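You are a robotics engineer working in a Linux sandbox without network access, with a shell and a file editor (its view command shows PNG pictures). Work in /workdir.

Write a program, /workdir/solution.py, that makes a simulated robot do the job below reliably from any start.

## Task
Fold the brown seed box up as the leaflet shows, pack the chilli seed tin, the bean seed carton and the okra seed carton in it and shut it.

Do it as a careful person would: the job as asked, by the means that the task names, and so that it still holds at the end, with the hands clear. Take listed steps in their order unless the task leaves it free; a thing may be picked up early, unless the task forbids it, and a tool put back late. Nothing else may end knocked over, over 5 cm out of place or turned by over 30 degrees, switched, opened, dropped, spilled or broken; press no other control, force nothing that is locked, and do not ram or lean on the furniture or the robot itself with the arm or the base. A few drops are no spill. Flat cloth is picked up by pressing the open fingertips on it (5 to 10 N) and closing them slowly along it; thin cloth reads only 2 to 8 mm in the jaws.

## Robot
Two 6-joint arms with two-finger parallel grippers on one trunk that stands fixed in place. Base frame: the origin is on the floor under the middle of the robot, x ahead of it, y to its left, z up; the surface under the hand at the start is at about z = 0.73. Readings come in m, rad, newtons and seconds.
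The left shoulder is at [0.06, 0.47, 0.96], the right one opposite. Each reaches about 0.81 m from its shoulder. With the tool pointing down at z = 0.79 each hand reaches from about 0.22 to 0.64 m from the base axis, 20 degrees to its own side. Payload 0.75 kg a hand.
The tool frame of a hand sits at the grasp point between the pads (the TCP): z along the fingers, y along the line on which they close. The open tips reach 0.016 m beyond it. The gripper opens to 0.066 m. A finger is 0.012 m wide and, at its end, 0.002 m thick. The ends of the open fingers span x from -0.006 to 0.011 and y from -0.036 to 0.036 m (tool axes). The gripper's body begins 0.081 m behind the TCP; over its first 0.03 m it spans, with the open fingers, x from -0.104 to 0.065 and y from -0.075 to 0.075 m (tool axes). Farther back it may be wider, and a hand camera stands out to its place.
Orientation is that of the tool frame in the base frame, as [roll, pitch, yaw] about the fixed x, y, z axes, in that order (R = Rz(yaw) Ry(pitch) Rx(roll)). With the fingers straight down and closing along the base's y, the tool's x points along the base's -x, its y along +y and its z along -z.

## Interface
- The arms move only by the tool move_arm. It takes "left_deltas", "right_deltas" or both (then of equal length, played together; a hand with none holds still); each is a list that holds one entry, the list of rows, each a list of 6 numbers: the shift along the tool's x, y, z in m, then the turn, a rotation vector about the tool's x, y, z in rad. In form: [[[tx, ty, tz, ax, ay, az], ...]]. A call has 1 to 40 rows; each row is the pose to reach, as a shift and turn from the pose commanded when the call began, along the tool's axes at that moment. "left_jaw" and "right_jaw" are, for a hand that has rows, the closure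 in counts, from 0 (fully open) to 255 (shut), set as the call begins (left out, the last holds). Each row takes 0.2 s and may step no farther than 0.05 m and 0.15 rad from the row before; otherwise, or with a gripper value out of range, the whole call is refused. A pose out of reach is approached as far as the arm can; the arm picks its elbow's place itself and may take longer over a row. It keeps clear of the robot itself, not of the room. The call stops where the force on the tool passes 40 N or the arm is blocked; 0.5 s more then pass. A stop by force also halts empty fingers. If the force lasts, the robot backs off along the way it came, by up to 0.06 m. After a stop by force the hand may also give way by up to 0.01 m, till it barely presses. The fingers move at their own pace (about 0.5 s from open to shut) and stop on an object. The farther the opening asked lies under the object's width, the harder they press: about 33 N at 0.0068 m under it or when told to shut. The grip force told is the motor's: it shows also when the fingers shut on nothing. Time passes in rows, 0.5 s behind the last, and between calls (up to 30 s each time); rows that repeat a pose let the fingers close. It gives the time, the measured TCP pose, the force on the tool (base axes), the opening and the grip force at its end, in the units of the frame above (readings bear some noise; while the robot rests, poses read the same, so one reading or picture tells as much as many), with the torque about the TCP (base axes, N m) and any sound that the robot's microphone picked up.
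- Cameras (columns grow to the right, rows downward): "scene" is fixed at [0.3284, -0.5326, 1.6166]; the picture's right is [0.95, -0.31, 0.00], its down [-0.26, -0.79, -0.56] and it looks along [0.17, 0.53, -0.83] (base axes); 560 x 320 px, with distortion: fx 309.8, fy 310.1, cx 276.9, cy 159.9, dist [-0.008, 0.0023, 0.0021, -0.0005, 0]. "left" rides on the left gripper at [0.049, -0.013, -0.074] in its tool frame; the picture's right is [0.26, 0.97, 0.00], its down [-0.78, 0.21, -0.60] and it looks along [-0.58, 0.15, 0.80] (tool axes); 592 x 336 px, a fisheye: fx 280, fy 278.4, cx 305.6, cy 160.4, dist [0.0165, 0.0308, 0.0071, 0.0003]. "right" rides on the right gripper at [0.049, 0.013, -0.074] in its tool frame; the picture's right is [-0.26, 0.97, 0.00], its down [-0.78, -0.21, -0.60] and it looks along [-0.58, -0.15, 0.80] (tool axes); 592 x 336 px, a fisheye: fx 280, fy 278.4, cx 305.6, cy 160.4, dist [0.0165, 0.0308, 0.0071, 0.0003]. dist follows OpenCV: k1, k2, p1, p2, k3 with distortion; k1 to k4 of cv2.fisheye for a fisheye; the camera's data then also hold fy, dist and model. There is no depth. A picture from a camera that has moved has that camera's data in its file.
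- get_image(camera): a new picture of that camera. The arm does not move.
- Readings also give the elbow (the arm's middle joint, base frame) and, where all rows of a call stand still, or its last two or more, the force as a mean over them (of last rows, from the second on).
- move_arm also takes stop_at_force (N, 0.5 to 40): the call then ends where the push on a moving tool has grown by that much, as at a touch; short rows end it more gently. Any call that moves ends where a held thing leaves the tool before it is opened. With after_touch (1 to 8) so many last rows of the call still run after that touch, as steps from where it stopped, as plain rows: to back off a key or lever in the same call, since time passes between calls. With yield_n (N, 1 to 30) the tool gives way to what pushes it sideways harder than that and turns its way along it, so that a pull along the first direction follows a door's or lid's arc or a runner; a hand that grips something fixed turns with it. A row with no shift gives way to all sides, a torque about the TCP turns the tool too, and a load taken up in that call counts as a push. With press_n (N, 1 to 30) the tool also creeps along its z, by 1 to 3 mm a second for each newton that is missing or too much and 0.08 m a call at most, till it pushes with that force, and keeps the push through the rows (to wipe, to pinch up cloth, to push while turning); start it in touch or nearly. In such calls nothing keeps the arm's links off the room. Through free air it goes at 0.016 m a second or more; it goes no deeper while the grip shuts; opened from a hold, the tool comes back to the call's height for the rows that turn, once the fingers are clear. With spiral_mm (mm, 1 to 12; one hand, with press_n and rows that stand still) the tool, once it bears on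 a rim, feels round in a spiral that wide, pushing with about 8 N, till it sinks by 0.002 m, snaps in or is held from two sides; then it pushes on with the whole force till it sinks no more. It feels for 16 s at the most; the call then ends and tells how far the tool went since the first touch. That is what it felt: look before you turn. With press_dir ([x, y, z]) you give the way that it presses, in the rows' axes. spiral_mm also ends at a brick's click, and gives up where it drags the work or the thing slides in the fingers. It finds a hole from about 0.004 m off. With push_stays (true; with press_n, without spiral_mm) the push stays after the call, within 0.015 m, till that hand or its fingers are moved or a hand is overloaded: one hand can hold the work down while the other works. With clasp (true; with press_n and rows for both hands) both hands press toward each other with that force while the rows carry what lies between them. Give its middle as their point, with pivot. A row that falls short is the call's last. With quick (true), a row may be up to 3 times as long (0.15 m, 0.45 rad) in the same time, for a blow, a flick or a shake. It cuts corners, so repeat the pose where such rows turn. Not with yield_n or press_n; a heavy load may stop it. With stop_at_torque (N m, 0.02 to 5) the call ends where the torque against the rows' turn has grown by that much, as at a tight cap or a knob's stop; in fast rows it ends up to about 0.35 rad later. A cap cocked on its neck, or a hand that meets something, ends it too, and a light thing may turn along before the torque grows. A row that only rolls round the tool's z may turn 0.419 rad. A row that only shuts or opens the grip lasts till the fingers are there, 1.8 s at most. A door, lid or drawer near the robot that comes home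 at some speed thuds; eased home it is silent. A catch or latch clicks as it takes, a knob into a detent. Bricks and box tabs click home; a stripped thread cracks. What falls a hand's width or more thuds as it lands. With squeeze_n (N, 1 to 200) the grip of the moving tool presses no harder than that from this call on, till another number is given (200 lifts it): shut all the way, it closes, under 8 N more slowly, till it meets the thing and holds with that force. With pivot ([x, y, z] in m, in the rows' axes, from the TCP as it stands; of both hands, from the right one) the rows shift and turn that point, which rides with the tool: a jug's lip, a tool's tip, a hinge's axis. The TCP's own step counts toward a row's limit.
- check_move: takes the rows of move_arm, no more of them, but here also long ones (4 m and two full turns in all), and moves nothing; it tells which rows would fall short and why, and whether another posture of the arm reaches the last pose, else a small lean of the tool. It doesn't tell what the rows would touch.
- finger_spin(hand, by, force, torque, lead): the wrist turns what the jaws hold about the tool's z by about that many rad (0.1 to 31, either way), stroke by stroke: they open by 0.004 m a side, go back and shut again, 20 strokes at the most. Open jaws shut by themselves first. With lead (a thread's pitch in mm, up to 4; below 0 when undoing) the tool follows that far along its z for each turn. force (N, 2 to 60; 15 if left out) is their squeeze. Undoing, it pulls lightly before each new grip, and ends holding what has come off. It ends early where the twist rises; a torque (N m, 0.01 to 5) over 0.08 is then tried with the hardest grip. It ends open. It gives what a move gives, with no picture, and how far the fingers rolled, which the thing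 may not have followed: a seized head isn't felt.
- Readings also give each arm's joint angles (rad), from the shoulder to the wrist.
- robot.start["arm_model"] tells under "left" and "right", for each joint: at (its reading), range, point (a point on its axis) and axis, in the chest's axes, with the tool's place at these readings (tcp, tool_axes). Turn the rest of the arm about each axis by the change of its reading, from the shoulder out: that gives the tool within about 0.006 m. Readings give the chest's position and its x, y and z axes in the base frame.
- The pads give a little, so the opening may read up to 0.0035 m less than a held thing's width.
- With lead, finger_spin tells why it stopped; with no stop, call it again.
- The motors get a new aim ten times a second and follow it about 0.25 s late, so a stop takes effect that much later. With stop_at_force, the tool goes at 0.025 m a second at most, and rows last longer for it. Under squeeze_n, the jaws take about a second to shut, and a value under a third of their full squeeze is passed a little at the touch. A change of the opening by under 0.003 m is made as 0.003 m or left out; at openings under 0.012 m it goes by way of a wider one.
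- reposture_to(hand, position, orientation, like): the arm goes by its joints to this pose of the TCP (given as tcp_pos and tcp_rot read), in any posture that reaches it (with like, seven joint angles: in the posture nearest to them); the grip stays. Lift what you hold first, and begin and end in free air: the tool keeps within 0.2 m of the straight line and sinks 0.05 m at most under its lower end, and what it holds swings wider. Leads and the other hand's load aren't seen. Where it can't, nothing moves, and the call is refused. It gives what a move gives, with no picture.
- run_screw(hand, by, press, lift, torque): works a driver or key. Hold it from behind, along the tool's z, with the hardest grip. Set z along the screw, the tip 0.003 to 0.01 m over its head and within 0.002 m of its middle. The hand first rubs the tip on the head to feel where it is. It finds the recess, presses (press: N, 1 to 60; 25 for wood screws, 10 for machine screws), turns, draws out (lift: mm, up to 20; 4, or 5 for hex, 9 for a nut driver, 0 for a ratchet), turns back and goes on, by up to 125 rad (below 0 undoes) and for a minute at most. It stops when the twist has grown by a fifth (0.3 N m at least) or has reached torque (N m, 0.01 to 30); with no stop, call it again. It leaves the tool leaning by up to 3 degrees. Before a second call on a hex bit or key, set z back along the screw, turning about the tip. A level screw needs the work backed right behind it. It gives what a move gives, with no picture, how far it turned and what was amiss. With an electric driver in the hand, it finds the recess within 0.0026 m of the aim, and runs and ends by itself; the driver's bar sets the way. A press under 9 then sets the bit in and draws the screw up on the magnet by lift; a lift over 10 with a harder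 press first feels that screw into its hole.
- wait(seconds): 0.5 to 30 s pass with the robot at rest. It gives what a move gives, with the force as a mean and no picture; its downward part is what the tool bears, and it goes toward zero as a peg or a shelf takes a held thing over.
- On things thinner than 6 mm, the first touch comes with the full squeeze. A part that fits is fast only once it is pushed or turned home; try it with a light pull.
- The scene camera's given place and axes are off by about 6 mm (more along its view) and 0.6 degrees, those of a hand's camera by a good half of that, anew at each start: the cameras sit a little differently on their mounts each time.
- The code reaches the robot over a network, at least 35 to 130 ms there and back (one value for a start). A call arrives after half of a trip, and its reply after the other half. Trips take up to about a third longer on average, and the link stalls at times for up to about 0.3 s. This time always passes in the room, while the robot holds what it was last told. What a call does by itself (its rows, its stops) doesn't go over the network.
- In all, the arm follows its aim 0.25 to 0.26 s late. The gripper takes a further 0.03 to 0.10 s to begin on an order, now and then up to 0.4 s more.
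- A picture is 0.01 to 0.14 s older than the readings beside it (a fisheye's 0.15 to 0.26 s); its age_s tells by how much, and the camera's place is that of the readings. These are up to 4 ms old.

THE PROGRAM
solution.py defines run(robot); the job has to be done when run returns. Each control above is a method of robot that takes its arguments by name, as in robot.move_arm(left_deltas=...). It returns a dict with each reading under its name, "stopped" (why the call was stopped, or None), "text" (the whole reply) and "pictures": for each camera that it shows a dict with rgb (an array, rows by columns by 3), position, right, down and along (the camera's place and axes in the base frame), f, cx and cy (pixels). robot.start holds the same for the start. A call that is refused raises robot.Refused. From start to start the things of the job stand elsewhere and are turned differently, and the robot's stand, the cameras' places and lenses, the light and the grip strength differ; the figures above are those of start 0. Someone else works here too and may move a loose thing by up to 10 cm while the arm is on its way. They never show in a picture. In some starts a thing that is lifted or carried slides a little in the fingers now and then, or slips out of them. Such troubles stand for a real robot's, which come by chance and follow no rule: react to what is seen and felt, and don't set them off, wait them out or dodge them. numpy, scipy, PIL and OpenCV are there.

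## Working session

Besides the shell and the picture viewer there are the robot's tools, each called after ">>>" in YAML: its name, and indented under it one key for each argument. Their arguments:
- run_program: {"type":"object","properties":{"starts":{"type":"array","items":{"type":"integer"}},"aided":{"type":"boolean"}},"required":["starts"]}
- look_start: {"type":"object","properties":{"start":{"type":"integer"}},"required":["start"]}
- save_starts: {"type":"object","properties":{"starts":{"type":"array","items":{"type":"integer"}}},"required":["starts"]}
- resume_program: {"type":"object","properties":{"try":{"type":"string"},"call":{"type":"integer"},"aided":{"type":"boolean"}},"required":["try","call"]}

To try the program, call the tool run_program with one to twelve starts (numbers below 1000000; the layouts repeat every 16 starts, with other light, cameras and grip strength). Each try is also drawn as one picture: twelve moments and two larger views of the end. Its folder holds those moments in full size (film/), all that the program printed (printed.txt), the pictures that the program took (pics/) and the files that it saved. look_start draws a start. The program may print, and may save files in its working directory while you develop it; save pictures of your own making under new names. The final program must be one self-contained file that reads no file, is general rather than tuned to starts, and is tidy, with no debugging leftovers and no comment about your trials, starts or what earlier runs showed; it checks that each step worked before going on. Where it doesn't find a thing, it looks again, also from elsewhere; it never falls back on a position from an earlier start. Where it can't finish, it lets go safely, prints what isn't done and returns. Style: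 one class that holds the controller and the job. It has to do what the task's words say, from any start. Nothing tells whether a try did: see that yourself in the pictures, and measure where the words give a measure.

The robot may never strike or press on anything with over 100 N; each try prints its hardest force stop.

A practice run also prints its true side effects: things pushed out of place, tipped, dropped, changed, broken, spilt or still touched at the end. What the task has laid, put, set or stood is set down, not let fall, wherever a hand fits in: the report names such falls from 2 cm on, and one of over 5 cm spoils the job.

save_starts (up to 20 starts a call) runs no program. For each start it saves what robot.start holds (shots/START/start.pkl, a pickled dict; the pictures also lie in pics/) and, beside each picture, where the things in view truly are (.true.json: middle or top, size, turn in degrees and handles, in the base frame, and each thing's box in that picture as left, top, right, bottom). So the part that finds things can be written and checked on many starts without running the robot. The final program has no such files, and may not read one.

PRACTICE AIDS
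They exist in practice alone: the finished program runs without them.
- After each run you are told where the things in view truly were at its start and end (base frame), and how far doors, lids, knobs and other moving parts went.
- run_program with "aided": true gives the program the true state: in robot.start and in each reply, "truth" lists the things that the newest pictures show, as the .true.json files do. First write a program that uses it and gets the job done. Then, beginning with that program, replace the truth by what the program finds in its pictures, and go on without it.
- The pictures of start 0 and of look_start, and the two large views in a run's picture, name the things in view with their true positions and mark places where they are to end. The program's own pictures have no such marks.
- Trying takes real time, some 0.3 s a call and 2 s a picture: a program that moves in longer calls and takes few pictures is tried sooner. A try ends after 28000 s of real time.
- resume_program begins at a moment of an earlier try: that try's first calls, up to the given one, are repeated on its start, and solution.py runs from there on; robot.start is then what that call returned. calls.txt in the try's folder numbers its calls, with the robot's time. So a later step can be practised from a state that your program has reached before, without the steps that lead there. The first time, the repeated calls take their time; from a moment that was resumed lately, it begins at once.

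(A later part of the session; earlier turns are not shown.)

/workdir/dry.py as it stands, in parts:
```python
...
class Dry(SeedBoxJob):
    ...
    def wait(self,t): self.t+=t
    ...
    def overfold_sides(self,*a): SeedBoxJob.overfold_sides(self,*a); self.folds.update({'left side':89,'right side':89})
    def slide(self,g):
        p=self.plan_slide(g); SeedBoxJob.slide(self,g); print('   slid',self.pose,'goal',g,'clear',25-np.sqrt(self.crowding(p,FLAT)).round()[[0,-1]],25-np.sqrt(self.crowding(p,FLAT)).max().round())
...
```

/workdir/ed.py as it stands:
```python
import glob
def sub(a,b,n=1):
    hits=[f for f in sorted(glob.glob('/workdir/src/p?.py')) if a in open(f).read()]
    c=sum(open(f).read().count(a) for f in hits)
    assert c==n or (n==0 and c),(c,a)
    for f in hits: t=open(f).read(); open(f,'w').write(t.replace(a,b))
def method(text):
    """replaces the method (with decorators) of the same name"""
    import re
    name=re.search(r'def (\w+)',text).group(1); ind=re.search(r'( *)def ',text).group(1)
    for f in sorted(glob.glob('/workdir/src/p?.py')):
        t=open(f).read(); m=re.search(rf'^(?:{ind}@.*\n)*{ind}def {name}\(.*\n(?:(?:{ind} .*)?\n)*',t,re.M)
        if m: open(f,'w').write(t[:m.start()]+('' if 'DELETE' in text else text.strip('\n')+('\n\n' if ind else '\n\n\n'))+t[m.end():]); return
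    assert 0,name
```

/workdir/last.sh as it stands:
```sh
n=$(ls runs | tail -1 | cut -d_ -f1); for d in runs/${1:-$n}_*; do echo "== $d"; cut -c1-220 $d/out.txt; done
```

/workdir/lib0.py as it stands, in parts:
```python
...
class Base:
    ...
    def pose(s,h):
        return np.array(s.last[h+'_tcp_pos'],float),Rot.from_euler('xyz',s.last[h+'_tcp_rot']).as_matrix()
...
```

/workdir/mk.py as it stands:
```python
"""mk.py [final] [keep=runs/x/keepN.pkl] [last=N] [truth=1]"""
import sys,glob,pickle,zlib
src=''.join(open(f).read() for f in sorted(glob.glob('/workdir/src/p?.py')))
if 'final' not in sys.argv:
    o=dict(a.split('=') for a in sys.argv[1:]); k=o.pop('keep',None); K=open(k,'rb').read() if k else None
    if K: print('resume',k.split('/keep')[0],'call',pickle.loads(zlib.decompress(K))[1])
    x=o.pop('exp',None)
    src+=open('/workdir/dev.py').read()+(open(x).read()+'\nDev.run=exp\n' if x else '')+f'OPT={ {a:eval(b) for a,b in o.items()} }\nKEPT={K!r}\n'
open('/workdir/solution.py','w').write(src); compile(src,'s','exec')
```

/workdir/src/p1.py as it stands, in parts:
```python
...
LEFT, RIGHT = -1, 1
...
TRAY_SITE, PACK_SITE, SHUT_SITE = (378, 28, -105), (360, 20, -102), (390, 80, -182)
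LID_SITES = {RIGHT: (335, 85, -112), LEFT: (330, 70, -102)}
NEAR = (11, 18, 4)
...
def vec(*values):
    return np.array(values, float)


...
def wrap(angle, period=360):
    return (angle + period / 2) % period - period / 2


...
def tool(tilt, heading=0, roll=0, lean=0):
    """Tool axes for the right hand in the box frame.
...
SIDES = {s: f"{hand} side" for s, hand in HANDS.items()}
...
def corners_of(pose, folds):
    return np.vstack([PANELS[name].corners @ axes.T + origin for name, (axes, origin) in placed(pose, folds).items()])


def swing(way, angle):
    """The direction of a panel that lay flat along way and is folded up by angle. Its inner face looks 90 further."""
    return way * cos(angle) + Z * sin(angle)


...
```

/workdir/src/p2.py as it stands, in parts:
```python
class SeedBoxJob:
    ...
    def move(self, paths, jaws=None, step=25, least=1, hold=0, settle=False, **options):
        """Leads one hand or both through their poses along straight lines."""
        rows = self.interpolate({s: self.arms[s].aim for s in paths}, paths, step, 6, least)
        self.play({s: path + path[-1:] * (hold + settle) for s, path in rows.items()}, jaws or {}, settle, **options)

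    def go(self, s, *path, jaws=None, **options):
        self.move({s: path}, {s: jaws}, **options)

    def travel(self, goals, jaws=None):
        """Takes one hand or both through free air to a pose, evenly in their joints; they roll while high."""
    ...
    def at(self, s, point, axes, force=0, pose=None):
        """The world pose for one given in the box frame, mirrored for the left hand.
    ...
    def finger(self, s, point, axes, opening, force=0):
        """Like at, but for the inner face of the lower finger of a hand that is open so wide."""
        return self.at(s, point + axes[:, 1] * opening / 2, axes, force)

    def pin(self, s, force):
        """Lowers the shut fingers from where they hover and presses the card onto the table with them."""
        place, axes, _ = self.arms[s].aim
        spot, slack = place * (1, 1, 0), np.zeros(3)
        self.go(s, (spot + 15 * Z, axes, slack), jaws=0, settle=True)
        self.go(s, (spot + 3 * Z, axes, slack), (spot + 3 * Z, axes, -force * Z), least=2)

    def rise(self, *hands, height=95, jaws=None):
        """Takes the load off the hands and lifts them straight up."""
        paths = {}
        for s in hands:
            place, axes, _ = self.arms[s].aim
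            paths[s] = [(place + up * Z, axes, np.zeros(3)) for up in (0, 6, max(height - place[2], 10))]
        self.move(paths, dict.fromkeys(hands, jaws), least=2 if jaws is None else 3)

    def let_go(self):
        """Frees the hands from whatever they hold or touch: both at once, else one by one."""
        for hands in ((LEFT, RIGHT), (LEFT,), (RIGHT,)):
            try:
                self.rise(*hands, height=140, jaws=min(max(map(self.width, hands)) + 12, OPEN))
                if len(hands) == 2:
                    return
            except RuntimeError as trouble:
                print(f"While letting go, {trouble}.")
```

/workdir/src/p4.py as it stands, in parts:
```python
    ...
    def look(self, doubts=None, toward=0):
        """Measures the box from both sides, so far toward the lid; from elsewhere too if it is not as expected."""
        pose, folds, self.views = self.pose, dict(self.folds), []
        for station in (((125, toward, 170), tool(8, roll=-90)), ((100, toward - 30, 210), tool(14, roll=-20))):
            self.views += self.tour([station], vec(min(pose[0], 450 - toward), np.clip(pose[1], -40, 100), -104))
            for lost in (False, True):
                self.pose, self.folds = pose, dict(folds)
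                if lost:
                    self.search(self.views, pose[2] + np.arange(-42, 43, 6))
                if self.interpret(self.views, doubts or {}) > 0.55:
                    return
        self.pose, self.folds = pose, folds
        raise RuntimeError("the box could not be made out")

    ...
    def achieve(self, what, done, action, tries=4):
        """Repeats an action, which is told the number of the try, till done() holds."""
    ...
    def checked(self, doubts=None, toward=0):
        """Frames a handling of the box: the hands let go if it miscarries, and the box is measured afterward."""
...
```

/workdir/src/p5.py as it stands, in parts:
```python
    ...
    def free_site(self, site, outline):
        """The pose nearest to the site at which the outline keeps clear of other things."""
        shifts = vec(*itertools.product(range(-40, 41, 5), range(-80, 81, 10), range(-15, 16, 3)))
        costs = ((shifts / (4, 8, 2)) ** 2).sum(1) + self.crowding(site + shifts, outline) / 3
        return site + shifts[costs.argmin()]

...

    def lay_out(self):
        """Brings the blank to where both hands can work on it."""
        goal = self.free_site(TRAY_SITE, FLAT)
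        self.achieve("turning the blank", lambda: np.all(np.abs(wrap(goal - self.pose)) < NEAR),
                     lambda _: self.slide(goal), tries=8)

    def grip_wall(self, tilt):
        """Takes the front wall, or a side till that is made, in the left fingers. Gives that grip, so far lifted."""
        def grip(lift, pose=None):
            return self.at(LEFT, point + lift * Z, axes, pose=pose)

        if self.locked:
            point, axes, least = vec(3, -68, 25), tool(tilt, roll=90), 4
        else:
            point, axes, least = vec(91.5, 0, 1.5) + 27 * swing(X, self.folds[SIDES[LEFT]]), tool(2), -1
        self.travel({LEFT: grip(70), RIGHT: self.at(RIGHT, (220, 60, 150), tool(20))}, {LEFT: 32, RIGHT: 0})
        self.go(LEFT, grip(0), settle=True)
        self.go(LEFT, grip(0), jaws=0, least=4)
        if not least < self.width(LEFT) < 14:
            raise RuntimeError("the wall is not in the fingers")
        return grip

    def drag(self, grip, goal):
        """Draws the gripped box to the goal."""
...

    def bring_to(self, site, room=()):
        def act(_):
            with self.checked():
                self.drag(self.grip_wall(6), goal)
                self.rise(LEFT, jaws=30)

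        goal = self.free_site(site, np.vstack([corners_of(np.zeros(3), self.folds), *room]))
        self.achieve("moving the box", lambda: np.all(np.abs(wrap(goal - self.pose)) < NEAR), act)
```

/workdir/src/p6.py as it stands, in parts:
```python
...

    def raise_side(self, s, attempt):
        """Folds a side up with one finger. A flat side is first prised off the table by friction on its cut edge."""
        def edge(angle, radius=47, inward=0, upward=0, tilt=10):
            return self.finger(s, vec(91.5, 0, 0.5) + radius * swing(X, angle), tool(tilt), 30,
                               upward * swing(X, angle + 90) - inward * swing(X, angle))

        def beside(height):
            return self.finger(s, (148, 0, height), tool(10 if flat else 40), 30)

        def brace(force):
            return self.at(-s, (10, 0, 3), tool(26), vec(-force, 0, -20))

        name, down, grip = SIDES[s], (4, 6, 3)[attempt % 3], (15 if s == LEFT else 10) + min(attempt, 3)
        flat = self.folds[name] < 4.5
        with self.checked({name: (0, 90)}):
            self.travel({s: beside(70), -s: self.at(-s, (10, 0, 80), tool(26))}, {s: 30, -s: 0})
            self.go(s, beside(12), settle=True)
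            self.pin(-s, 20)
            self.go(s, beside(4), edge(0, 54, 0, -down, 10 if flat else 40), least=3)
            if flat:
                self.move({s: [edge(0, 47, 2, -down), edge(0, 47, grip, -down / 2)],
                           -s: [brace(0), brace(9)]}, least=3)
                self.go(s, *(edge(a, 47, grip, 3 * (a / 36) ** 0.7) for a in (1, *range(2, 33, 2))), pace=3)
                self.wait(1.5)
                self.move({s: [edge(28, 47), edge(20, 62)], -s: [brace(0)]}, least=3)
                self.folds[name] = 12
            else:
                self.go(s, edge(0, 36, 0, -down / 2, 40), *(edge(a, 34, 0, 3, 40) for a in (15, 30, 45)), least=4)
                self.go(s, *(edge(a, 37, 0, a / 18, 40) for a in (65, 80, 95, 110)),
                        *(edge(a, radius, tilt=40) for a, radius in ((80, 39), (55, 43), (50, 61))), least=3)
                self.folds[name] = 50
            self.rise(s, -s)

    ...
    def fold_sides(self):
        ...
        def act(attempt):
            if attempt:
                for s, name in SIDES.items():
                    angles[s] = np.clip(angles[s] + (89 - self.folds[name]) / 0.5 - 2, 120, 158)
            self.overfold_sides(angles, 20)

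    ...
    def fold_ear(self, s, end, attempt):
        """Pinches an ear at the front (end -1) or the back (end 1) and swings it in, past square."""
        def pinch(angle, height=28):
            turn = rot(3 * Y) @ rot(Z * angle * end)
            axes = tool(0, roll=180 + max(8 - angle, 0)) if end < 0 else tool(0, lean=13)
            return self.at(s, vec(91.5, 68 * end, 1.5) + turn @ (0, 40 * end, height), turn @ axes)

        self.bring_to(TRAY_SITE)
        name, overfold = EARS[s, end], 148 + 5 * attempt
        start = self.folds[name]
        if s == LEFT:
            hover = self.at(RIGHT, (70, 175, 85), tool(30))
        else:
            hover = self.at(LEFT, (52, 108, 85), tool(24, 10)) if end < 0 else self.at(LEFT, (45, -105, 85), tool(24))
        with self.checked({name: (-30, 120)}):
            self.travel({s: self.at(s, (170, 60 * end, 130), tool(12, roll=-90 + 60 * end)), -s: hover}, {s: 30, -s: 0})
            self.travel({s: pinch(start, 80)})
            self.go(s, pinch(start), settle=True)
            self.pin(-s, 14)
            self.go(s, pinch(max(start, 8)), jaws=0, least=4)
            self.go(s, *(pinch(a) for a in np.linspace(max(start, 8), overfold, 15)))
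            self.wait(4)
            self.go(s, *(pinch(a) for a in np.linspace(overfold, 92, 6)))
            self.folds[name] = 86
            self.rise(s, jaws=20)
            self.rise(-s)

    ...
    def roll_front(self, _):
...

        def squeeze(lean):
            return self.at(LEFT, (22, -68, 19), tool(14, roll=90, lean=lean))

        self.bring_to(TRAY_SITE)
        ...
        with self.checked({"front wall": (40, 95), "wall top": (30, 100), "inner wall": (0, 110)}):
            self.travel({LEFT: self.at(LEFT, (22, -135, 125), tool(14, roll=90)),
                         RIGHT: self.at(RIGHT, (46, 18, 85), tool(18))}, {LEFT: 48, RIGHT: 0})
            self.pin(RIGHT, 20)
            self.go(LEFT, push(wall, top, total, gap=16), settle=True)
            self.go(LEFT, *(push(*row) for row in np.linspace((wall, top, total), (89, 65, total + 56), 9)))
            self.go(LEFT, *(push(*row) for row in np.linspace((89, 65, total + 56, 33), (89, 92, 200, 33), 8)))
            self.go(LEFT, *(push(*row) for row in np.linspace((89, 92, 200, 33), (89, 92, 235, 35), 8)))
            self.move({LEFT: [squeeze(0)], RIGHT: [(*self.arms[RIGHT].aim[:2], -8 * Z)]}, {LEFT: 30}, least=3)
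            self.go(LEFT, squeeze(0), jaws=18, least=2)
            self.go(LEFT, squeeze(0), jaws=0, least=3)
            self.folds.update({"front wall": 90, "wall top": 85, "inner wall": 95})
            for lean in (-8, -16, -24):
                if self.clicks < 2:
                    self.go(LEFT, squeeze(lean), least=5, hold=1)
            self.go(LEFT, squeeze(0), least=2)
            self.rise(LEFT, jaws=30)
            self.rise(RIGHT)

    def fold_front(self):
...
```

>>> run_program:
  starts: [208,243]
  aided: true

```text
start 208: the program ran to its end; ended at 691 s after 283 calls; force stops 3, the hardest at 40 N; side effects: none; picture: runs/066_start208/film.png
truly, at the start (base frame, m): brown seed box middle [0.479, 0.034, 0.731], turned 168.0 degrees; chilli seed tin middle [0.459, 0.316, 0.74], turned -100.0 degrees; brown seed box inside top [0.479, 0.033, 0.733], turned 168.0 degrees; bean seed carton middle [0.403, -0.334, 0.74], turned -70.0 degrees; okra seed carton middle [0.498, -0.309, 0.74], turned -76.0 degrees; brown seed box right front ear middle [0.387, 0.154, 0.731], turned to -0.0 degrees (shut 90.0, open 0.0); brown seed box right side middle [0.366, 0.059, 0.731], turned to 0.0 degrees (shut 90.0, open 0.0); brown seed box wall top middle [0.505, 0.155, 0.731], turned to -0.0 degrees (shut 90.0, open 0.0); brown seed box front wall middle [0.499, 0.128, 0.731], turned to -0.0 degrees (shut 90.0, open 0.0); brown seed box inner wall middle [0.511, 0.181, 0.731], turned to 0.0 degrees (shut 90.0, open 0.0); brown seed box right lid wing middle [0.337, -0.128, 0.731], turned to 0.0 degrees (shut 90.0, open 0.0); brown seed box lid middle [0.44, -0.148, 0.731], turned to -0.0 degrees (shut 90.0, open 0.0);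 brown seed box lid flap middle [0.422, -0.232, 0.731], turned to -0.0 degrees (shut 90.0, open 0.0); brown seed box back wall middle [0.459, -0.059, 0.731], turned to -0.0 degrees (shut 90.0, open 0.0); brown seed box right back ear middle [0.346, -0.034, 0.731], turned to 0.0 degrees (shut 90.0, open 0.0); brown seed box left lid wing middle [0.542, -0.173, 0.731], turned to 0.0 degrees (shut 90.0, open 0.0)
truly, at the end (base frame, m): brown seed box middle [0.384, 0.025, 0.732], turned -103.0 degrees; chilli seed tin middle [0.459, 0.316, 0.74], turned -100.0 degrees; brown seed box inside top [0.386, 0.024, 0.733], turned -103.0 degrees; bean seed carton middle [0.403, -0.334, 0.74], turned -70.0 degrees; okra seed carton middle [0.498, -0.309, 0.74], turned -76.0 degrees; brown seed box right side middle [0.363, -0.065, 0.756], turned to 89.4 degrees (shut 90.0, open 0.0); brown seed box left side middle [0.404, 0.114, 0.756], turned to 90.0 degrees (shut 90.0, open 0.0); brown seed box right front ear middle [0.302, -0.021, 0.756], turned to 86.9 degrees (shut 90.0, open 0.0); brown seed box left back ear middle [0.467, 0.072, 0.755], turned to 85.3 degrees (shut 90.0, open 0.0); brown seed box right back ear middle [0.438, -0.054, 0.756], turned to 85.1 degrees (shut 90.0, open 0.0); brown seed box left front ear middle [0.33, 0.101, 0.756], turned to 87.4 degrees (shut 90.0, open 0.0); brown seed box inner wall middle [0.31, 0.042, 0.781], turned to 60.2 degrees (shut 90.0, open 0.0); brown seed box wall top middle [0.286, 0.047, 0.773], turned to 54.7 degrees (shut 90.0, open 0.0); brown seed box front wall middle [0.3, 0.044, 0.751], turned to 52.1 degrees (shut 90.0, open 0.0); brown seed box back wall middle [0.477, 0.003, 0.732], turned to -0.0 degrees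 (shut 90.0, open 0.0); brown seed box left lid wing middle [0.592, 0.085, 0.732], turned to 0.1 degrees (shut 90.0, open 0.0)
truly, parts that move: brown seed box right front ear turns from 90 (shut) to 0 (open) degrees: -0 at the start, -30.7 to 148.6 on the way, 86.9 at the end; brown seed box right side turns from 90 (shut) to 0 (open) degrees: 0 at the start, 0 to 148.9 on the way, 89.4 at the end; brown seed box wall top turns from 90 (shut) to 0 (open) degrees: -0 at the start, -0 to 96.4 on the way, 54.7 at the end; brown seed box front wall turns from 90 (shut) to 0 (open) degrees: -0 at the start, -0 to 90.6 on the way, 52.1 at the end; brown seed box inner wall turns from 90 (shut) to 0 (open) degrees: 0 at the start, 0 to 110.4 on the way, 60.2 at the end; brown seed box right lid wing turns from 90 (shut) to 0 (open) degrees: 0 at the start, 0 to 0.6 on the way, 0.6 at the end; brown seed box lid turns from 90 (shut) to 0 (open) degrees: -0 at the start, -0 to 1.6 on the way, -0 at the end; brown seed box lid flap turns from 90 (shut) to 0 (open) degrees: -0 at the start, -0 to 0.2 on the way, 0.2 at the end

start 243: the program ran to its end; ended at 344 s after 174 calls; force stops 8, the hardest at 52 N; side effects: none; picture: runs/066_start243/film.png
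truly, at the start (base frame, m): brown seed box middle [0.348, 0.059, 0.731], turned -46.0 degrees; chilli seed tin middle [0.335, 0.298, 0.74], turned -112.0 degrees; brown seed box inside top [0.349, 0.06, 0.733], turned -46.0 degrees; bean seed carton middle [0.29, -0.266, 0.74], turned -103.0 degrees; okra seed carton middle [0.384, -0.312, 0.74], turned -104.0 degrees; brown seed box back wall middle [0.416, 0.126, 0.731], turned to -0.0 degrees (shut 90.0, open 0.0); brown seed box lid middle [0.481, 0.189, 0.731], turned to -0.0 degrees (shut 90.0, open 0.0); brown seed box left back ear middle [0.336, 0.208, 0.731], turned to 0.0 degrees (shut 90.0, open 0.0); brown seed box right back ear middle [0.496, 0.042, 0.731], turned to 0.0 degrees (shut 90.0, open 0.0); brown seed box left side middle [0.267, 0.142, 0.731], turned to 0.0 degrees (shut 90.0, open 0.0); brown seed box left lid wing middle [0.41, 0.266, 0.731], turned to 0.0 degrees (shut 90.0, open 0.0); brown seed box right side middle [0.428, -0.024, 0.731], turned to 0.0 degrees (shut 90.0, open 0.0); brown seed box right lid wing middle [0.557, 0.115, 0.731], turned to 0.0 degrees (shut 90.0, open 0.0); brown seed box front wall middle [0.279, -0.008, 0.731], turned to -0.0 degrees (shut 90.0, open 0.0); brown seed box lid flap middle [0.543, 0.249, 0.731], turned to -0.0 degrees (shut 90.0, open 0.0); brown seed box right front ear middle [0.358, -0.092, 0.731], turned to -0.0 degrees (shut 90.0, open 0.0)
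truly, at the end (base frame, m): brown seed box middle [0.413, 0.076, 0.732], turned -110.0 degrees; chilli seed tin middle [0.335, 0.298, 0.74], turned -112.0 degrees; brown seed box inside top [0.414, 0.075, 0.733], turned -110.0 degrees; bean seed carton middle [0.29, -0.266, 0.74], turned -103.0 degrees; okra seed carton middle [0.384, -0.312, 0.74], turned -104.0 degrees; brown seed box left side middle [0.449, 0.175, 0.751], turned to 53.1 degrees (shut 90.0, open 0.0); brown seed box right side middle [0.374, -0.032, 0.737], turned to 12.0 degrees (shut 90.0, open 0.0); brown seed box left front ear middle [0.357, 0.209, 0.751], turned to 0.0 degrees (shut 90.0, open 0.0); brown seed box right back ear middle [0.463, -0.065, 0.736], turned to 0.0 degrees (shut 90.0, open 0.0); brown seed box left back ear middle [0.538, 0.143, 0.751], turned to 0.0 degrees (shut 90.0, open 0.0); brown seed box right front ear middle [0.282, 0.001, 0.736], turned to 0.0 degrees (shut 90.0, open 0.0); brown seed box front wall middle [0.323, 0.109, 0.732], turned to 0.1 degrees (shut 90.0, open 0.0); brown seed box back wall middle [0.503, 0.043, 0.731], turned to -0.0 degrees (shut 90.0, open 0.0); brown seed box wall top middle [0.297, 0.118, 0.732], turned to -0.0 degrees (shut 90.0, open 0.0); brown seed box inner wall middle [0.272, 0.127, 0.732], turned to -0.0 degrees (shut 90.0, open 0.0); brown seed box right lid wing middle [0.555, -0.088, 0.732], turned to 0.0 degrees (shut 90.0, open 0.0)
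truly, parts that move: brown seed box back wall turns from 90 (shut) to 0 (open) degrees: -0 at the start, -0 to -0 on the way, -0 at the end; brown seed box lid turns from 90 (shut) to 0 (open) degrees: -0 at the start, -0 to -0 on the way, 0 at the end; brown seed box left back ear turns from 90 (shut) to 0 (open) degrees: 0 at the start, 0 to 0 on the way, 0 at the end; brown seed box right back ear turns from 90 (shut) to 0 (open) degrees: 0 at the start, 0 to 0.1 on the way, 0 at the end; brown seed box left side turns from 90 (shut) to 0 (open) degrees: 0 at the start, 0 to 53.6 on the way, 53.1 at the end; brown seed box left lid wing turns from 90 (shut) to 0 (open) degrees: 0 at the start, 0 to 0 on the way, 0 at the end; brown seed box right side turns from 90 (shut) to 0 (open) degrees: 0 at the start, 0 to 32.9 on the way, 12 at the end; brown seed box right lid wing turns from 90 (shut) to 0 (open) degrees: 0 at the start, 0 to 0 on the way, 0 at the end
```

```bash
cd /workdir; sh last.sh | cut -c1-150 | sed -n '/STEP 3/,/END/p'
```

```text
STEP 3 fold the sides #56 t=90
  look2 q0.96 #69 [376.9  37.1 253. ] err [-3.1  2.1 -0. ] ls=9(10)
  look3 q0.96 #80 [377.3  37.6 253.1] err [-2.7  2.6  0.1] ls=53(54)
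  look4 q0.97 #93 [379.2  37.5 253.6] err [-2.8  2.5 -0.4]
Letting go, as a move was cut short: stopped in row 6 (right hand): the force on the tool passed its limit at 40 N (the readings are from after the st
  look5 q0.96 #103 [386.1  49.3 253.1] err [-2.9  2.3  0.1] rs=3(3)
Letting go, as a move was cut short: stopped in row 6 (right hand): the force on the tool passed its limit at 40 N (the readings are from after the st
  look6 q0.96 #113 [395.1  63.2 252.5] err [-3.9  2.2  0.5]
Letting go, as a move was cut short: stopped in row 6 (right hand): the force on the tool passed its limit at 40 N (the readings are from after the st
  look7 q0.98 #123 [403.7  76.1 251.7] err [-4.3  2.1 -0.3]
  look8 q0.96 #136 [407.3  79.2 251.9] err [-3.7  2.2 -0.1] rs=18(18)
  look9 q0.95 #147 [406.9  79.6 252. ] err [-4.1  2.6  0. ] rs=52(53)
  look10 q0.84 #156 [407.6  77.9 251.6] err [-3.4  1.9  0.6] ls=87(88) lfe=-11(-11) lbe=-10(-11) rs=88(89) rfe=-16(-14) rbe=-14(-15)
  look11 q0.81 #165 [408.4  78.4 251.2] err [-3.6  2.4  0.2] ls=90(90) lfe=-21(-20) lbe=-19(-20)
STEP 4 fold the ears #165 t=382
  look12 q0.86 #174 [ 377.2   27.  -104.6] err [-2.8  2.   0.4] ls=88(88)
  look13 q0.83 #188 [ 374.2   25.2 -104.5] err [-2.8  2.2  0.5] rfe=89(86)
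  look14 q0.84 #202 [ 372.6   29.1 -104.9] err [-3.4  2.1  0.1] lfe=88(86) rfe=91(86)
  look15 q0.86 #216 [ 373.9   29.  -104.6] err [-3.1  2.   0.4] lfe=91(86) rfe=91(86) rbe=84(85)
  look16 q0.89 #230 [ 375.7   29.2 -104.7] err [-2.3  2.2  0.3] lfe=90(86) lbe=84(86) rfe=88(86)
STEP 5 fold the front wall #230 t=550
  look17 q0.88 #248 [ 378.9   26.3 -103.5] err [-2.1  1.3  0.5] fw=43(43) lfe=91(86) rs=85(86)
STEP 6 crease #248 t=596
  look18 q0.91 #263 [ 379.7   27.  -104. ] err [-2.3  2.  -0. ] wt=51(49) lfe=90(86)
STEP 7 lock #263 t=642
  look19 q0.78 #282 [ 381.6   26.2 -102.8] err [-2.4  1.2  0.2] fw=74(52)! wt=80(55)! iw=96(60)! rs=89(89)
Gave up, as locking the front wall did not work. Not done: lock, lift lid, fold the wings and the flap, fold the back wall.
END 283 690.6 fw=52 wt=55 iw=60 ls=90 lfe=87 lbe=85 rs=89 rfe=87 rbe=85
STEP 3 fold the sides #56 t=86
  look2 q0.98 #69 [374.2  26.7 253.4] err [-6.8  0.7 -0.6] ls=6(7)
Letting go, as a move was cut short: stopped in row 5 (left hand): the force on the tool passed its limit at 41 N (the readings are from after the sto
  look3 q0.99 #79 [371.2  15.5 253.9] err [-6.8  1.5 -0.1]
  look4 q0.97 #90 [371.3  15.2 254. ] err [-6.7  1.2 -0. ] ls=53(54)
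  look5 q0.97 #103 [371.7  15.2 254.3] err [-7.3  1.2  0.3] rs=12(12)
Letting go, as a move was cut short: stopped in row 3 (right hand): the force on the tool passed its limit at 52 N (the readings are from after the st
  look6 q0.98 #113 [376.3  25.  253.8] err [-6.7  1.  -0.2]
Letting go, as a move was cut short: stopped in row 3 (right hand): the force on the tool passed its limit at 46 N (the readings are from after the st
  look7 q0.97 #123 [381.9  34.7 253.1] err [-6.1  0.7  0.1]
Letting go, as a move was cut short: stopped in row 5 (right hand): the force on the tool passed its limit at 45 N (the readings are from after the st
  look8 q0.96 #133 [385.9  43.6 252.6] err [-7.1  0.6 -0.4]
Letting go, as a move was cut short: stopped in row 3 (right hand): the force on the tool passed its limit at 51 N (the readings are from after the st
  look9 q0.96 #143 [392.1  53.1 252.1] err [-6.9  0.1  0.1]
Letting go, as a move was cut short: stopped in row 4 (right hand): the force on the tool passed its limit at 40 N (the readings are from after the st
  look10 q0.95 #153 [397.2  62.1 251.4] err [-6.8  1.1  0.4]
Letting go, as a move was cut short: stopped in row 3 (right hand): the force on the tool passed its limit at 42 N (the readings are from after the st
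  look11 q0.96 #163 [402.   69.6 251. ] err [-7.   0.6 -0. ]
Letting go, as a move was cut short: stopped in row 3 (right hand): the force on the tool passed its limit at 42 N (the readings are from after the st
  look12 q0.97 #173 [406.4  77.  249.9] err [-6.6  1.  -0.1]
Gave up, as lifting the right side did not work. Not done: fold the sides, fold the ears, fold the front wall, crease, lock, lift lid, fold the wings 
END 174 344.3 ls=53 rs=12
```

```bash
cd /workdir; t(){ awk -v a=$2 -v b=$3 '{n=substr($1,2)+0} n>=a&&n<=b' runs/$1/trace.txt | grep -v "photograph\|rise" | cut -c1-170; echo; }; t 066_start243 71 75; t 066_start243 81 86; t 066_start243 94 109;  t 066_start243 118 119; t 066_start208 84 87;  t 066_start208 98 99;  t 066_start208 127 132; t 066_start208 248 280
```

```text
#71 raise_side | l -137,-2,22 e -1,-2,0 F -2,-13,6 w30 | box -1,7,1 t0 
#72 pin | r 11,-2,14 e 1,-2,-1 F 4,-1,5 w0 | box -1,7,1 t0 
#73 pin | r 11,-2,2 e 1,-2,-1 F -8,2,16 w0 | box -1,7,1 t0 
#74 raise_side | l -137,1,10 e -3,1,-0 F -7,-9,17 w29 | box -1,6,1 t0 
#75 raise_side | l -135,5,10 e -31,5,-24 F 1,8,-2 w30 | box -1,6,1 t0 

#81 raise_side | l -135,-1,21 e 1,-1,-1 F -2,-12,6 w30 | box -0,7,0 t0 
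#82 pin | r 12,-5,12 e 2,-5,-3 F 6,-3,5 w0 | box -0,7,0 t0 
#83 pin | r 12,-4,2 e 2,-4,-1 F -2,1,17 w0 | box -0,6,0 t0 
#84 raise_side | l -134,1,11 e 0,1,0 F -3,-6,8 w29 | box -0,6,0 t0 
#85 raise_side | l -107,0,33 e -3,0,-1 F -5,-2,-10 w31 | box 1,6,0 t0 ls=42
#86 raise_side | l -118,-0,58 e 1,-0,1 F 5,13,-8 w30 | box 1,6,0 t0 ls=54

#94 pin | l -8,-1,2 e 2,-1,-1 F -0,2,21 w0 | box -1,7,0 t0 
#95 raise_side | r 134,-0,1 e 3,-0,-2 F 13,-5,9 w31 | box -1,7,0 t0 
#96 raise_side | r 122,0,2 e -2,0,-1 F 20,-3,14 w34 | l -8,-1,2 e 2,-1,-1 F -11,-3,22 w0 | box -1,7,0 t0 
#97 raise_side | r 117,1,24 e 0,1,-4 F 20,-3,-4 w34 | box -1,7,0 t0 rs=27
#99 raise_side | r 134,0,25 e -1,0,1 F -12,5,-6 w30 | l -9,-1,2 e 1,-1,-1 F 2,6,22 w0 | box -2,6,0 t0 rs=12
#104 raise_side | r 137,-0,82 e 0,-0,2 F -8,5,-7 w30 | l -10,-0,81 e 0,-0,1 F -7,-11,3 w0 | box -1,7,-0 t0 
#105 raise_side | r 138,1,18 e 2,1,-4 F 7,-3,6 w30 | box -1,7,-0 t0 
#106 pin | l -9,1,17 e 1,1,2 F -3,-4,4 w0 | box -1,7,-0 t0 
#107 pin | l -10,-1,2 e -0,-1,-1 F -2,-3,22 w0 | box -1,7,-0 t0 
#108 raise_side | r 138,0,9 e 4,0,-1 F 19,-7,22 w29 | box -1,7,-0 t0 
#109 raise_side | r 136,2,10 e 32,2,-24 F -3,2,1 w30 | box -1,7,-0 t0 

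#118 raise_side | r 136,-0,10 e 2,-0,-0 F 14,-3,12 w30 | box -1,7,0 t0 
#119 raise_side | r 132,1,10 e 28,1,-24 F -9,4,-4 w29 | box -1,7,0 t0 

#84 pin | l -8,-2,2 e 2,-2,-1 F 5,11,21 w0 | box 2,3,-0 t0 
#85 raise_side | r 133,1,2 e 2,1,-1 F 16,-4,10 w30 | box 2,3,-0 t0 
#86 raise_side | r 122,1,2 e -2,1,-1 F 28,-5,14 w34 | l -9,-3,2 e 1,-3,-1 F -12,-5,23 w0 | box 0,4,-0 t0 
#87 raise_side | r 120,2,15 e 4,2,-13 F 21,-2,-9 w33 | box 0,4,-0 t0 rs=16

#98 raise_side | r 133,0,2 e 2,0,-1 F 9,-3,10 w30 | box 2,3,0 t0 
#99 raise_side | r 121,2,3 e -3,2,-1 F -3,1,-0 w34 | l -9,-3,2 e 1,-3,-1 F -2,-0,3 w0 | box -1,5,0 t0 

#127 pin | l -10,-1,2 e -0,-1,-1 F -4,-7,21 w0 | box 1,5,0 t0 
#128 raise_side | r 134,-1,2 e 4,-1,-1 F 12,-4,11 w30 | box 1,5,0 t0 
#129 raise_side | r 121,1,2 e -2,1,-1 F 29,-5,18 w34 | l -11,-0,2 e -1,-0,-1 F -12,-0,23 w0 | box 1,5,0 t0 
#130 raise_side | r 112,2,24 e -5,2,-4 F 19,-2,-3 w32 | box -4,5,0 t0 rs=31
#132 raise_side | r 135,-0,26 e -0,-0,2 F -16,5,-6 w30 | l -11,0,2 e -1,0,-1 F -4,-6,22 w0 | box -4,5,0 t0 rs=18

#249 crease_wall_top | l 2,-135,118 e 2,0,3 F 7,8,-4 w41 | r 69,113,85 e -1,1,-0 F 5,-4,3 w0 | box 1,2,-0 t0 
#250 pin | r 71,112,14 e 1,0,-1 F 8,-7,4 w0 | box 1,2,-0 t0 
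#251 pin | r 72,112,2 e 2,0,-1 F -8,5,18 w0 | box 2,3,-0 t0 
#252 crease_wall_top | l -0,-137,62 e -0,-2,0 F 1,2,5 w41 | box 2,3,-0 t0 
#253 crease_wall_top | l 2,-67,86 e 2,1,6 F -5,-7,3 w41 | box 2,3,-0 t1 fw=77 wt=3 lfe=88 rs=86 rfe=88
#254 crease_wall_top | l 1,-83,51 e 1,-3,-1 F -6,-8,5 w16 | box 2,3,-0 t0 fw=71
#255 crease_wall_top | l 2,-81,51 e 2,-1,-1 F -5,-6,6 w2 | box 2,2,-0 t0 fw=79 wt=1
#256 crease_wall_top | l 1,-98,42 e 1,4,3 F -4,-11,6 w2 | box 2,2,-0 t0 fw=55 wt=85 iw=5 lfe=86 rfe=86
#258 crease_wall_top | l -1,-103,40 e -1,-0,0 F 9,9,-6 w2 | box 1,2,-0 t1 fw=47 wt=55 iw=2
#259 crease_wall_top | l -0,-94,108 e -0,-0,-0 F 0,-1,-6 w25 | box 1,2,-0 t0 fw=44 wt=49
#264 roll_front | l -22,-136,125 e -0,-1,-0 F 9,9,-2 w48 | r 45,18,84 e -1,-0,-1 F 12,-6,3 w0 | box 1,3,0 t0 
#265 pin | r 47,18,13 e 1,-0,-2 F -3,2,4 w0 | box 1,3,0 t0 
#266 pin | r 48,16,2 e 2,-2,-1 F -0,-1,19 w0 | box 1,3,0 t0 
#267 roll_front | l -21,-149,74 e 1,-2,-1 F 1,1,4 w48 | box 1,3,0 t0 
#268 roll_front | l -23,-63,70 e -1,-1,-1 F -7,-11,2 w48 | box 1,3,0 t0 fw=85 wt=66 lfe=89 rfe=89
#269 roll_front | l -24,-60,39 e -2,-2,-1 F 4,7,9 w49 | box 1,3,0 t0 wt=92 iw=23 ls=90 rs=90
#270 roll_front | l -25,-76,18 e -3,-8,-4 F 4,11,8 w49 | box 1,3,0 t0 fw=89 wt=96 iw=63
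#271 roll_front | l -24,-69,19 e -2,-1,-0 F -7,-6,6 w30 | r 48,14,2 e 2,-4,-1 F 11,-6,15 w0 | box 1,-4,2 t0 iw=56
#272 roll_front | l -24,-69,18 e -2,-1,-1 F -7,-8,8 w20 | box 1,-4,2 t0 wt=95 iw=65
#273 roll_front | l -24,-69,18 e -2,-1,-1 F -6,-7,9 w19 | box 1,-4,2 t0 wt=89 iw=72
#274 roll_front | l -24,-67,19 e -2,1,0 F -13,-16,7 w21 | box 1,-0,2 t0 fw=91 wt=85 iw=77 lfe=92 rfe=92
#275 roll_front | l -25,-68,19 e -3,-0,-0 F -13,-18,6 w14 | box 2,5,1 t0 wt=71 iw=109 lfe=90 rfe=90
#276 roll_front | l -26,-69,19 e -4,-1,0 F -13,-22,8 w18 | box 2,6,0 t1 wt=77 iw=103
#277 roll_front | l -25,-64,19 e -3,4,0 F 5,13,-9 w8 | box 2,6,0 t0 wt=70 iw=110
```

```bash
cd /workdir; cat > e1.py <<'E'
from ed import *
sub('''        def squeeze(lean):
            return self.at(LEFT, (22, -68, 19), tool(14, roll=90, lean=lean))
''','''        def squeeze(height, lean=0, force=0):
            return self.at(LEFT, (22, -68, height), tool(14, roll=90, lean=lean), force)

        def on_top(height, force=0):
            return self.at(RIGHT, (48, -64, height), tool(26), force)
''')
sub('''            self.move({LEFT: [squeeze(0)], RIGHT: [(*self.arms[RIGHT].aim[:2], -8 * Z)]}, {LEFT: 30}, least=3)
            self.go(LEFT, squeeze(0), jaws=18, least=2)
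            self.go(LEFT, squeeze(0), jaws=0, least=3)
            self.folds.update({"front wall": 90, "wall top": 85, "inner wall": 95})
            for lean in (-8, -16, -24):
                if self.clicks < 2:
                    self.go(LEFT, squeeze(lean), least=5, hold=1)
            self.go(LEFT, squeeze(0), least=2)
            self.rise(LEFT, jaws=30)
            self.rise(RIGHT)
''','''            self.move({LEFT: [squeeze(19)], RIGHT: [(*self.arms[RIGHT].aim[:2], -8 * Z)]}, {LEFT: 28}, least=3)
            self.go(LEFT, squeeze(9, force=6), least=4)
            self.go(LEFT, squeeze(9), jaws=0, least=4)
            self.folds.update({"front wall": 90, "wall top": 85, "inner wall": 95})
            self.rise(RIGHT, height=70)
            self.go(RIGHT, on_top(72), on_top(62), settle=True)
            self.go(LEFT, squeeze(9), jaws=0, least=3, squeeze_n=10)
            self.go(RIGHT, on_top(51), least=2)
            for force in (5, 10, 15, 20):
                self.go(RIGHT, on_top(51, force), least=2)
            self.rise(RIGHT)
            self.go(LEFT, squeeze(9), jaws=24, least=3, squeeze_n=200)
            self.rise(LEFT)
''')
method('''
    def raise_side(self, s, attempt):
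        """Folds a side up with one finger. A flat side is first prised off the table by friction on its cut edge."""
        def edge(angle, radius=47, inward=0, upward=0, height=0.5):
            return self.finger(s, vec(91.5, 0, height) + radius * swing(X, angle), tool(10 if flat else 40), 30,
                               upward * swing(X, angle + 90) - inward * swing(X, angle))

        def brace(force):
            return self.at(-s, (10, 0, 3), tool(26), vec(-force, 0, -18))

        self.bring_to(SIDE_SITES[s], [(175 * s, 0, 0)])
        name, down, grip = SIDES[s], (4, 6, 3)[attempt % 3], min(15 + attempt, 17)
        flat = self.folds[name] < 5
        with self.checked({name: (0, 90)}):
            self.travel({s: edge(0, 57, height=70), -s: self.at(-s, (10, 0, 80), tool(26))}, {s: 30, -s: 0})
            self.go(s, edge(0, 57, height=12), settle=True)
            self.pin(-s, 18)
            if flat:
                self.go(s, edge(0, 56, height=4), edge(0, 53, 0, -down), least=3)
                self.move({s: [edge(0, 47, 2, -down), edge(0, 47, grip, -down / 2)], -s: [brace(0), brace(5)]}, least=3)
                self.go(s, *(edge(a, 47, grip, 3 * (a / 36) ** 0.7) for a in (1, *range(2, 39, 2))), pace=3)
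                self.wait(1.5)
                self.move({s: [edge(32, 47), edge(24, 62)], -s: [brace(0)]}, least=3)
                self.folds[name] = 12
            else:
                self.go(s, edge(0, 54, height=2.5), edge(0, 42, height=2.5), least=3)
                self.go(s, *(edge(a, 35, 0, max(a / 18, 3)) for a in (15, 30, 45, 65, 80, 95, 110)),
                        edge(80, 39), edge(55, 43), edge(50, 61), least=3)
                self.folds[name] = 50
            self.rise(s, -s)
''')
sub("LID_SITES = {","SIDE_SITES = {LEFT: (385, 45, -108), RIGHT: (385, 10, -72)}\nLID_SITES = {")
method('''
    def lay_out(self):
        self.bring_to(SIDE_SITES[LEFT], [(-175, 0, 0)])
''')
method('''
    def bring_to(self, site, room=()):
        """Moves the box as near to the site as other things allow, which also keep off the points in room."""
        def act(_):
            if self.folds[SIDES[LEFT]] < 38:
                return self.slide(goal)
            with self.checked():
                self.drag(self.grip_wall(6), goal)
                self.withdraw(LEFT, 30)

        goal = self.free_site(site, np.vstack([corners_of(np.zeros(3), self.folds), *room]))
        self.achieve("moving the box", lambda: np.all(np.abs(wrap(goal - self.pose)) < NEAR), act, tries=8)
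''')
sub('''            point, axes, least = vec(91.5, 0, 1.5) + 27 * swing(X, self.folds[SIDES[LEFT]]), tool(2), -1
        self.travel({LEFT: grip(70), RIGHT''','''            angle = self.folds[SIDES[LEFT]]
            point, axes, least = vec(91.5, 0, 1.5) + 27 * swing(X, angle), tool(90 - angle), -1
        self.travel({LEFT: self.at(LEFT, point - 75 * axes[:, 2], axes), RIGHT''')
sub('''    def let_go(self):''','''    def withdraw(self, s, jaws):
        """Opens the fingers so wide and draws them back along themselves."""
        place, axes, _ = self.arms[s].aim
        self.go(s, *((place - back * axes[:, 2], axes, np.zeros(3)) for back in (0, 8, 75)), jaws=jaws, least=3)

    def let_go(self):''')
sub('''            self.overfold_sides(angles, 20)''','''            self.bring_to(TRAY_SITE)
            self.overfold_sides(angles, 20)''')
sub("vec(min(pose[0], 450 - toward), np.clip(pose[1], -40, 100), -104)","vec(min(pose[0], 450 - toward), np.clip(pose[1], -40, 100), np.clip(wrap(pose[2] + 90), -14, 14) - 90)")
E
python3 e1.py; python3 dry.py 0 last=7; python3 mk.py keep=runs/066_start208/keep7.pkl last=7
```

```text
LAYOUT 0
    [479.22  34.35 167.83] 0
   slid [389.22  44.35 227.24] goal [ 385.   45. -108.] clear [14. 25.] 14.0
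   slid [385.  45. 252.] goal [ 385.   45. -108.] clear [25. 25.] 25.0
    roll_front:1101 l:mount:iw
    roll_front:1102 l:mount:iw
    roll_front:1112 GAP21
    look:767 GAP7
resume runs/066_start208 call 263
```

>>> resume_program:
  try: "066_start208"
  call: 263
  aided: true

```text
start 208: the program ran to its end; ended at 690 s after 25 calls; force stops 3, the hardest at 40 N; side effects: none; picture: runs/067_start208/film.png
truly, at the start (base frame, m): brown seed box middle [0.479, 0.034, 0.731], turned 168.0 degrees; chilli seed tin middle [0.459, 0.316, 0.74], turned -100.0 degrees; brown seed box inside top [0.479, 0.033, 0.733], turned 168.0 degrees; bean seed carton middle [0.403, -0.334, 0.74], turned -70.0 degrees; okra seed carton middle [0.498, -0.309, 0.74], turned -76.0 degrees; brown seed box right front ear middle [0.387, 0.154, 0.731], turned to -0.0 degrees (shut 90.0, open 0.0); brown seed box right side middle [0.366, 0.059, 0.731], turned to 0.0 degrees (shut 90.0, open 0.0); brown seed box wall top middle [0.505, 0.155, 0.731], turned to -0.0 degrees (shut 90.0, open 0.0); brown seed box front wall middle [0.499, 0.128, 0.731], turned to -0.0 degrees (shut 90.0, open 0.0); brown seed box inner wall middle [0.511, 0.181, 0.731], turned to 0.0 degrees (shut 90.0, open 0.0); brown seed box right lid wing middle [0.337, -0.128, 0.731], turned to 0.0 degrees (shut 90.0, open 0.0); brown seed box lid middle [0.44, -0.148, 0.731], turned to -0.0 degrees (shut 90.0, open 0.0); brown seed box lid flap middle [0.422, -0.232, 0.731], turned to -0.0 degrees (shut 90.0, open 0.0); brown seed box back wall middle [0.459, -0.059, 0.731], turned to -0.0 degrees (shut 90.0, open 0.0); brown seed box right back ear middle [0.346, -0.034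, 0.731], turned to 0.0 degrees (shut 90.0, open 0.0); brown seed box left lid wing middle [0.542, -0.173, 0.731], turned to 0.0 degrees (shut 90.0, open 0.0)
truly, at the end (base frame, m): brown seed box middle [0.378, 0.021, 0.732], turned -103.0 degrees; chilli seed tin middle [0.459, 0.316, 0.74], turned -100.0 degrees; brown seed box inside top [0.38, 0.021, 0.733], turned -103.0 degrees; bean seed carton middle [0.403, -0.334, 0.74], turned -70.0 degrees; okra seed carton middle [0.498, -0.309, 0.74], turned -76.0 degrees; brown seed box right side middle [0.357, -0.068, 0.756], turned to 89.9 degrees (shut 90.0, open 0.0); brown seed box left side middle [0.399, 0.11, 0.756], turned to 89.9 degrees (shut 90.0, open 0.0); brown seed box right back ear middle [0.432, -0.058, 0.756], turned to 85.0 degrees (shut 90.0, open 0.0); brown seed box left back ear middle [0.461, 0.068, 0.755], turned to 85.2 degrees (shut 90.0, open 0.0); brown seed box wall top middle [0.311, 0.036, 0.78], turned to 80.0 degrees (shut 90.0, open 0.0); brown seed box inner wall middle [0.315, 0.036, 0.757], turned to 99.0 degrees (shut 90.0, open 0.0); brown seed box front wall middle [0.308, 0.037, 0.756], turned to 89.5 degrees (shut 90.0, open 0.0); brown seed box back wall middle [0.471, -0.001, 0.731], turned to -0.0 degrees (shut 90.0, open 0.0); brown seed box left lid wing middle [0.586, 0.08, 0.732], turned to 0.1 degrees (shut 90.0, open 0.0); brown seed box right lid wing middle [0.538, -0.124, 0.732], turned to 0.6 degrees (shut 90.0, open 0.0); brown seed box lid middle [0.559, -0.021, 0.731], turned to 0.0 degrees (shut 90.0, open 0.0)
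truly, parts that move: brown seed box right front ear turns from 90 (shut) to 0 (open) degrees: -0 at the start, -30.7 to 148.6 on the way, 89.6 at the end; brown seed box right side turns from 90 (shut) to 0 (open) degrees: 0 at the start, 0 to 148.9 on the way, 89.9 at the end; brown seed box wall top turns from 90 (shut) to 0 (open) degrees: -0 at the start, -0 to 96.9 on the way, 80 at the end; brown seed box front wall turns from 90 (shut) to 0 (open) degrees: -0 at the start, -0 to 90.3 on the way, 89.5 at the end; brown seed box inner wall turns from 90 (shut) to 0 (open) degrees: 0 at the start, 0 to 110.1 on the way, 99 at the end; brown seed box right lid wing turns from 90 (shut) to 0 (open) degrees: 0 at the start, 0 to 0.6 on the way, 0.6 at the end; brown seed box lid turns from 90 (shut) to 0 (open) degrees: -0 at the start, -0.1 to 1.6 on the way, 0 at the end; brown seed box lid flap turns from 90 (shut) to 0 (open) degrees: -0 at the start, -0 to 0.2 on the way, 0.2 at the end
```

```bash
cd /workdir; cat > tr.sh <<'E'
# tr.sh dirglob from to
awk -v a=${2:-0} -v b=${3:-9999} '{n=substr($1,2)+0} n>=a&&n<=b' runs/$1*/trace.txt | grep -v " photograph \| rise \| pin " | cut -c1-170
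E
sh last.sh; sh tr.sh 067 268
```

```text
== runs/067_start208
STEP 7 lock #264 t=643
  NOTE #282 ['heard: click, click']
  look0 q0.86 #288 [ 374.8   23.2 -103. ] err [-3.2  2.2  0. ] fw=91(90) wt=83(80) iw=111(99)! ls=90(90) lfe=90(90) lbe=83(85) rs=90(90) rfe=85(90) rbe=83(85)
The box is folded, packed and shut.
END 288 690.1 fw=90 wt=80 iw=99 ls=90 lfe=90 lbe=85 rs=90 rfe=90 rbe=85
#268 roll_front | l -21,-149,75 e 1,-2,-1 F 1,2,4 w48 | box 0,3,0 t0 
#269 roll_front | l -24,-64,70 e -2,-1,-1 F -6,-11,3 w48 | box 0,3,0 t0 fw=85 wt=66 iw=3 lfe=89 rfe=89
#270 roll_front | l -24,-59,39 e -2,-2,-1 F 5,9,8 w49 | box 0,3,0 t0 wt=93 iw=21 ls=90 rs=90
#271 roll_front | l -25,-76,17 e -3,-8,-4 F 4,11,7 w49 | box 0,3,0 t0 fw=89 wt=96 iw=63
#272 roll_front | l -24,-70,18 e -2,-2,-1 F -5,-5,6 w28 | r 48,13,2 e 2,-5,-1 F 2,-2,16 w0 | box 0,-5,2 t0 iw=57
#273 roll_front | l -25,-69,7 e -3,-1,-2 F -3,-1,9 w28 | box 0,-5,3 t0 iw=62
#274 roll_front | l -25,-73,5 e -3,-5,-4 F -12,-13,9 w8 | box 1,-1,2 t0 fw=90 wt=70 iw=110
#276 roll_front | r 50,-65,61 e 2,-1,-1 F -2,1,5 w0 | box 5,1,1 t0 
#277 roll_front | l -22,-70,6 e -0,-2,-3 F -4,-4,4 w9 | box 5,1,1 t0 
#278 roll_front | r 49,-66,53 e 1,-2,2 F 4,-1,8 w0 | box 5,1,1 t0 
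#279 roll_front | r 49,-66,53 e 1,-2,2 F -5,2,9 w0 | box 5,1,1 t0 
#280 roll_front | r 49,-66,53 e 1,-2,2 F -3,2,14 w0 | box 5,1,1 t0 wt=72 iw=108
#281 roll_front | r 50,-67,52 e 2,-3,1 F -0,1,17 w0 | box 5,1,1 t0 wt=77 iw=103
#282 roll_front | r 51,-67,51 e 3,-3,0 F -9,3,21 w0 | box 6,-0,1 t0 wt=80 iw=100
#284 roll_front | l -22,-71,5 e 0,-3,-4 F -2,-3,3 w24 | box 6,-0,1 t0 
```

```bash
cd /workdir; cat > e1.py <<'E'
from ed import *
sub('''            self.go(LEFT, squeeze(9, force=6), least=4)
            self.go(LEFT, squeeze(9), jaws=0, least=4)
''','''            self.go(LEFT, squeeze(11, force=5), least=4)
            self.go(LEFT, squeeze(11), jaws=0, least=4)
''')
sub('''            self.go(LEFT, squeeze(9), jaws=0, least=3, squeeze_n=10)
            self.go(RIGHT, on_top(51), least=2)
            for force in (5, 10, 15, 20):
                self.go(RIGHT, on_top(51, force), least=2)
            self.rise(RIGHT)
            self.go(LEFT, squeeze(9), jaws=24, least=3, squeeze_n=200)
''','''            self.go(LEFT, squeeze(11), jaws=0, least=3, squeeze_n=10)
            self.go(RIGHT, on_top(51), least=2)
            for force in (6, 10, 14, 18, 22):
                if self.clicks < 2:
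                    self.move({RIGHT: [on_top(51, force)], LEFT: [squeeze(9, force=force)]}, least=2)
            self.rise(RIGHT)
            self.go(LEFT, squeeze(11), jaws=24, least=3, squeeze_n=200)
''')
sub("(48, -64, height), tool(26)","(50, -62, height), tool(26)")
E
python3 e1.py; python3 mk.py keep=runs/066_start208/keep7.pkl last=15
```

```text
resume runs/066_start208 call 263
```

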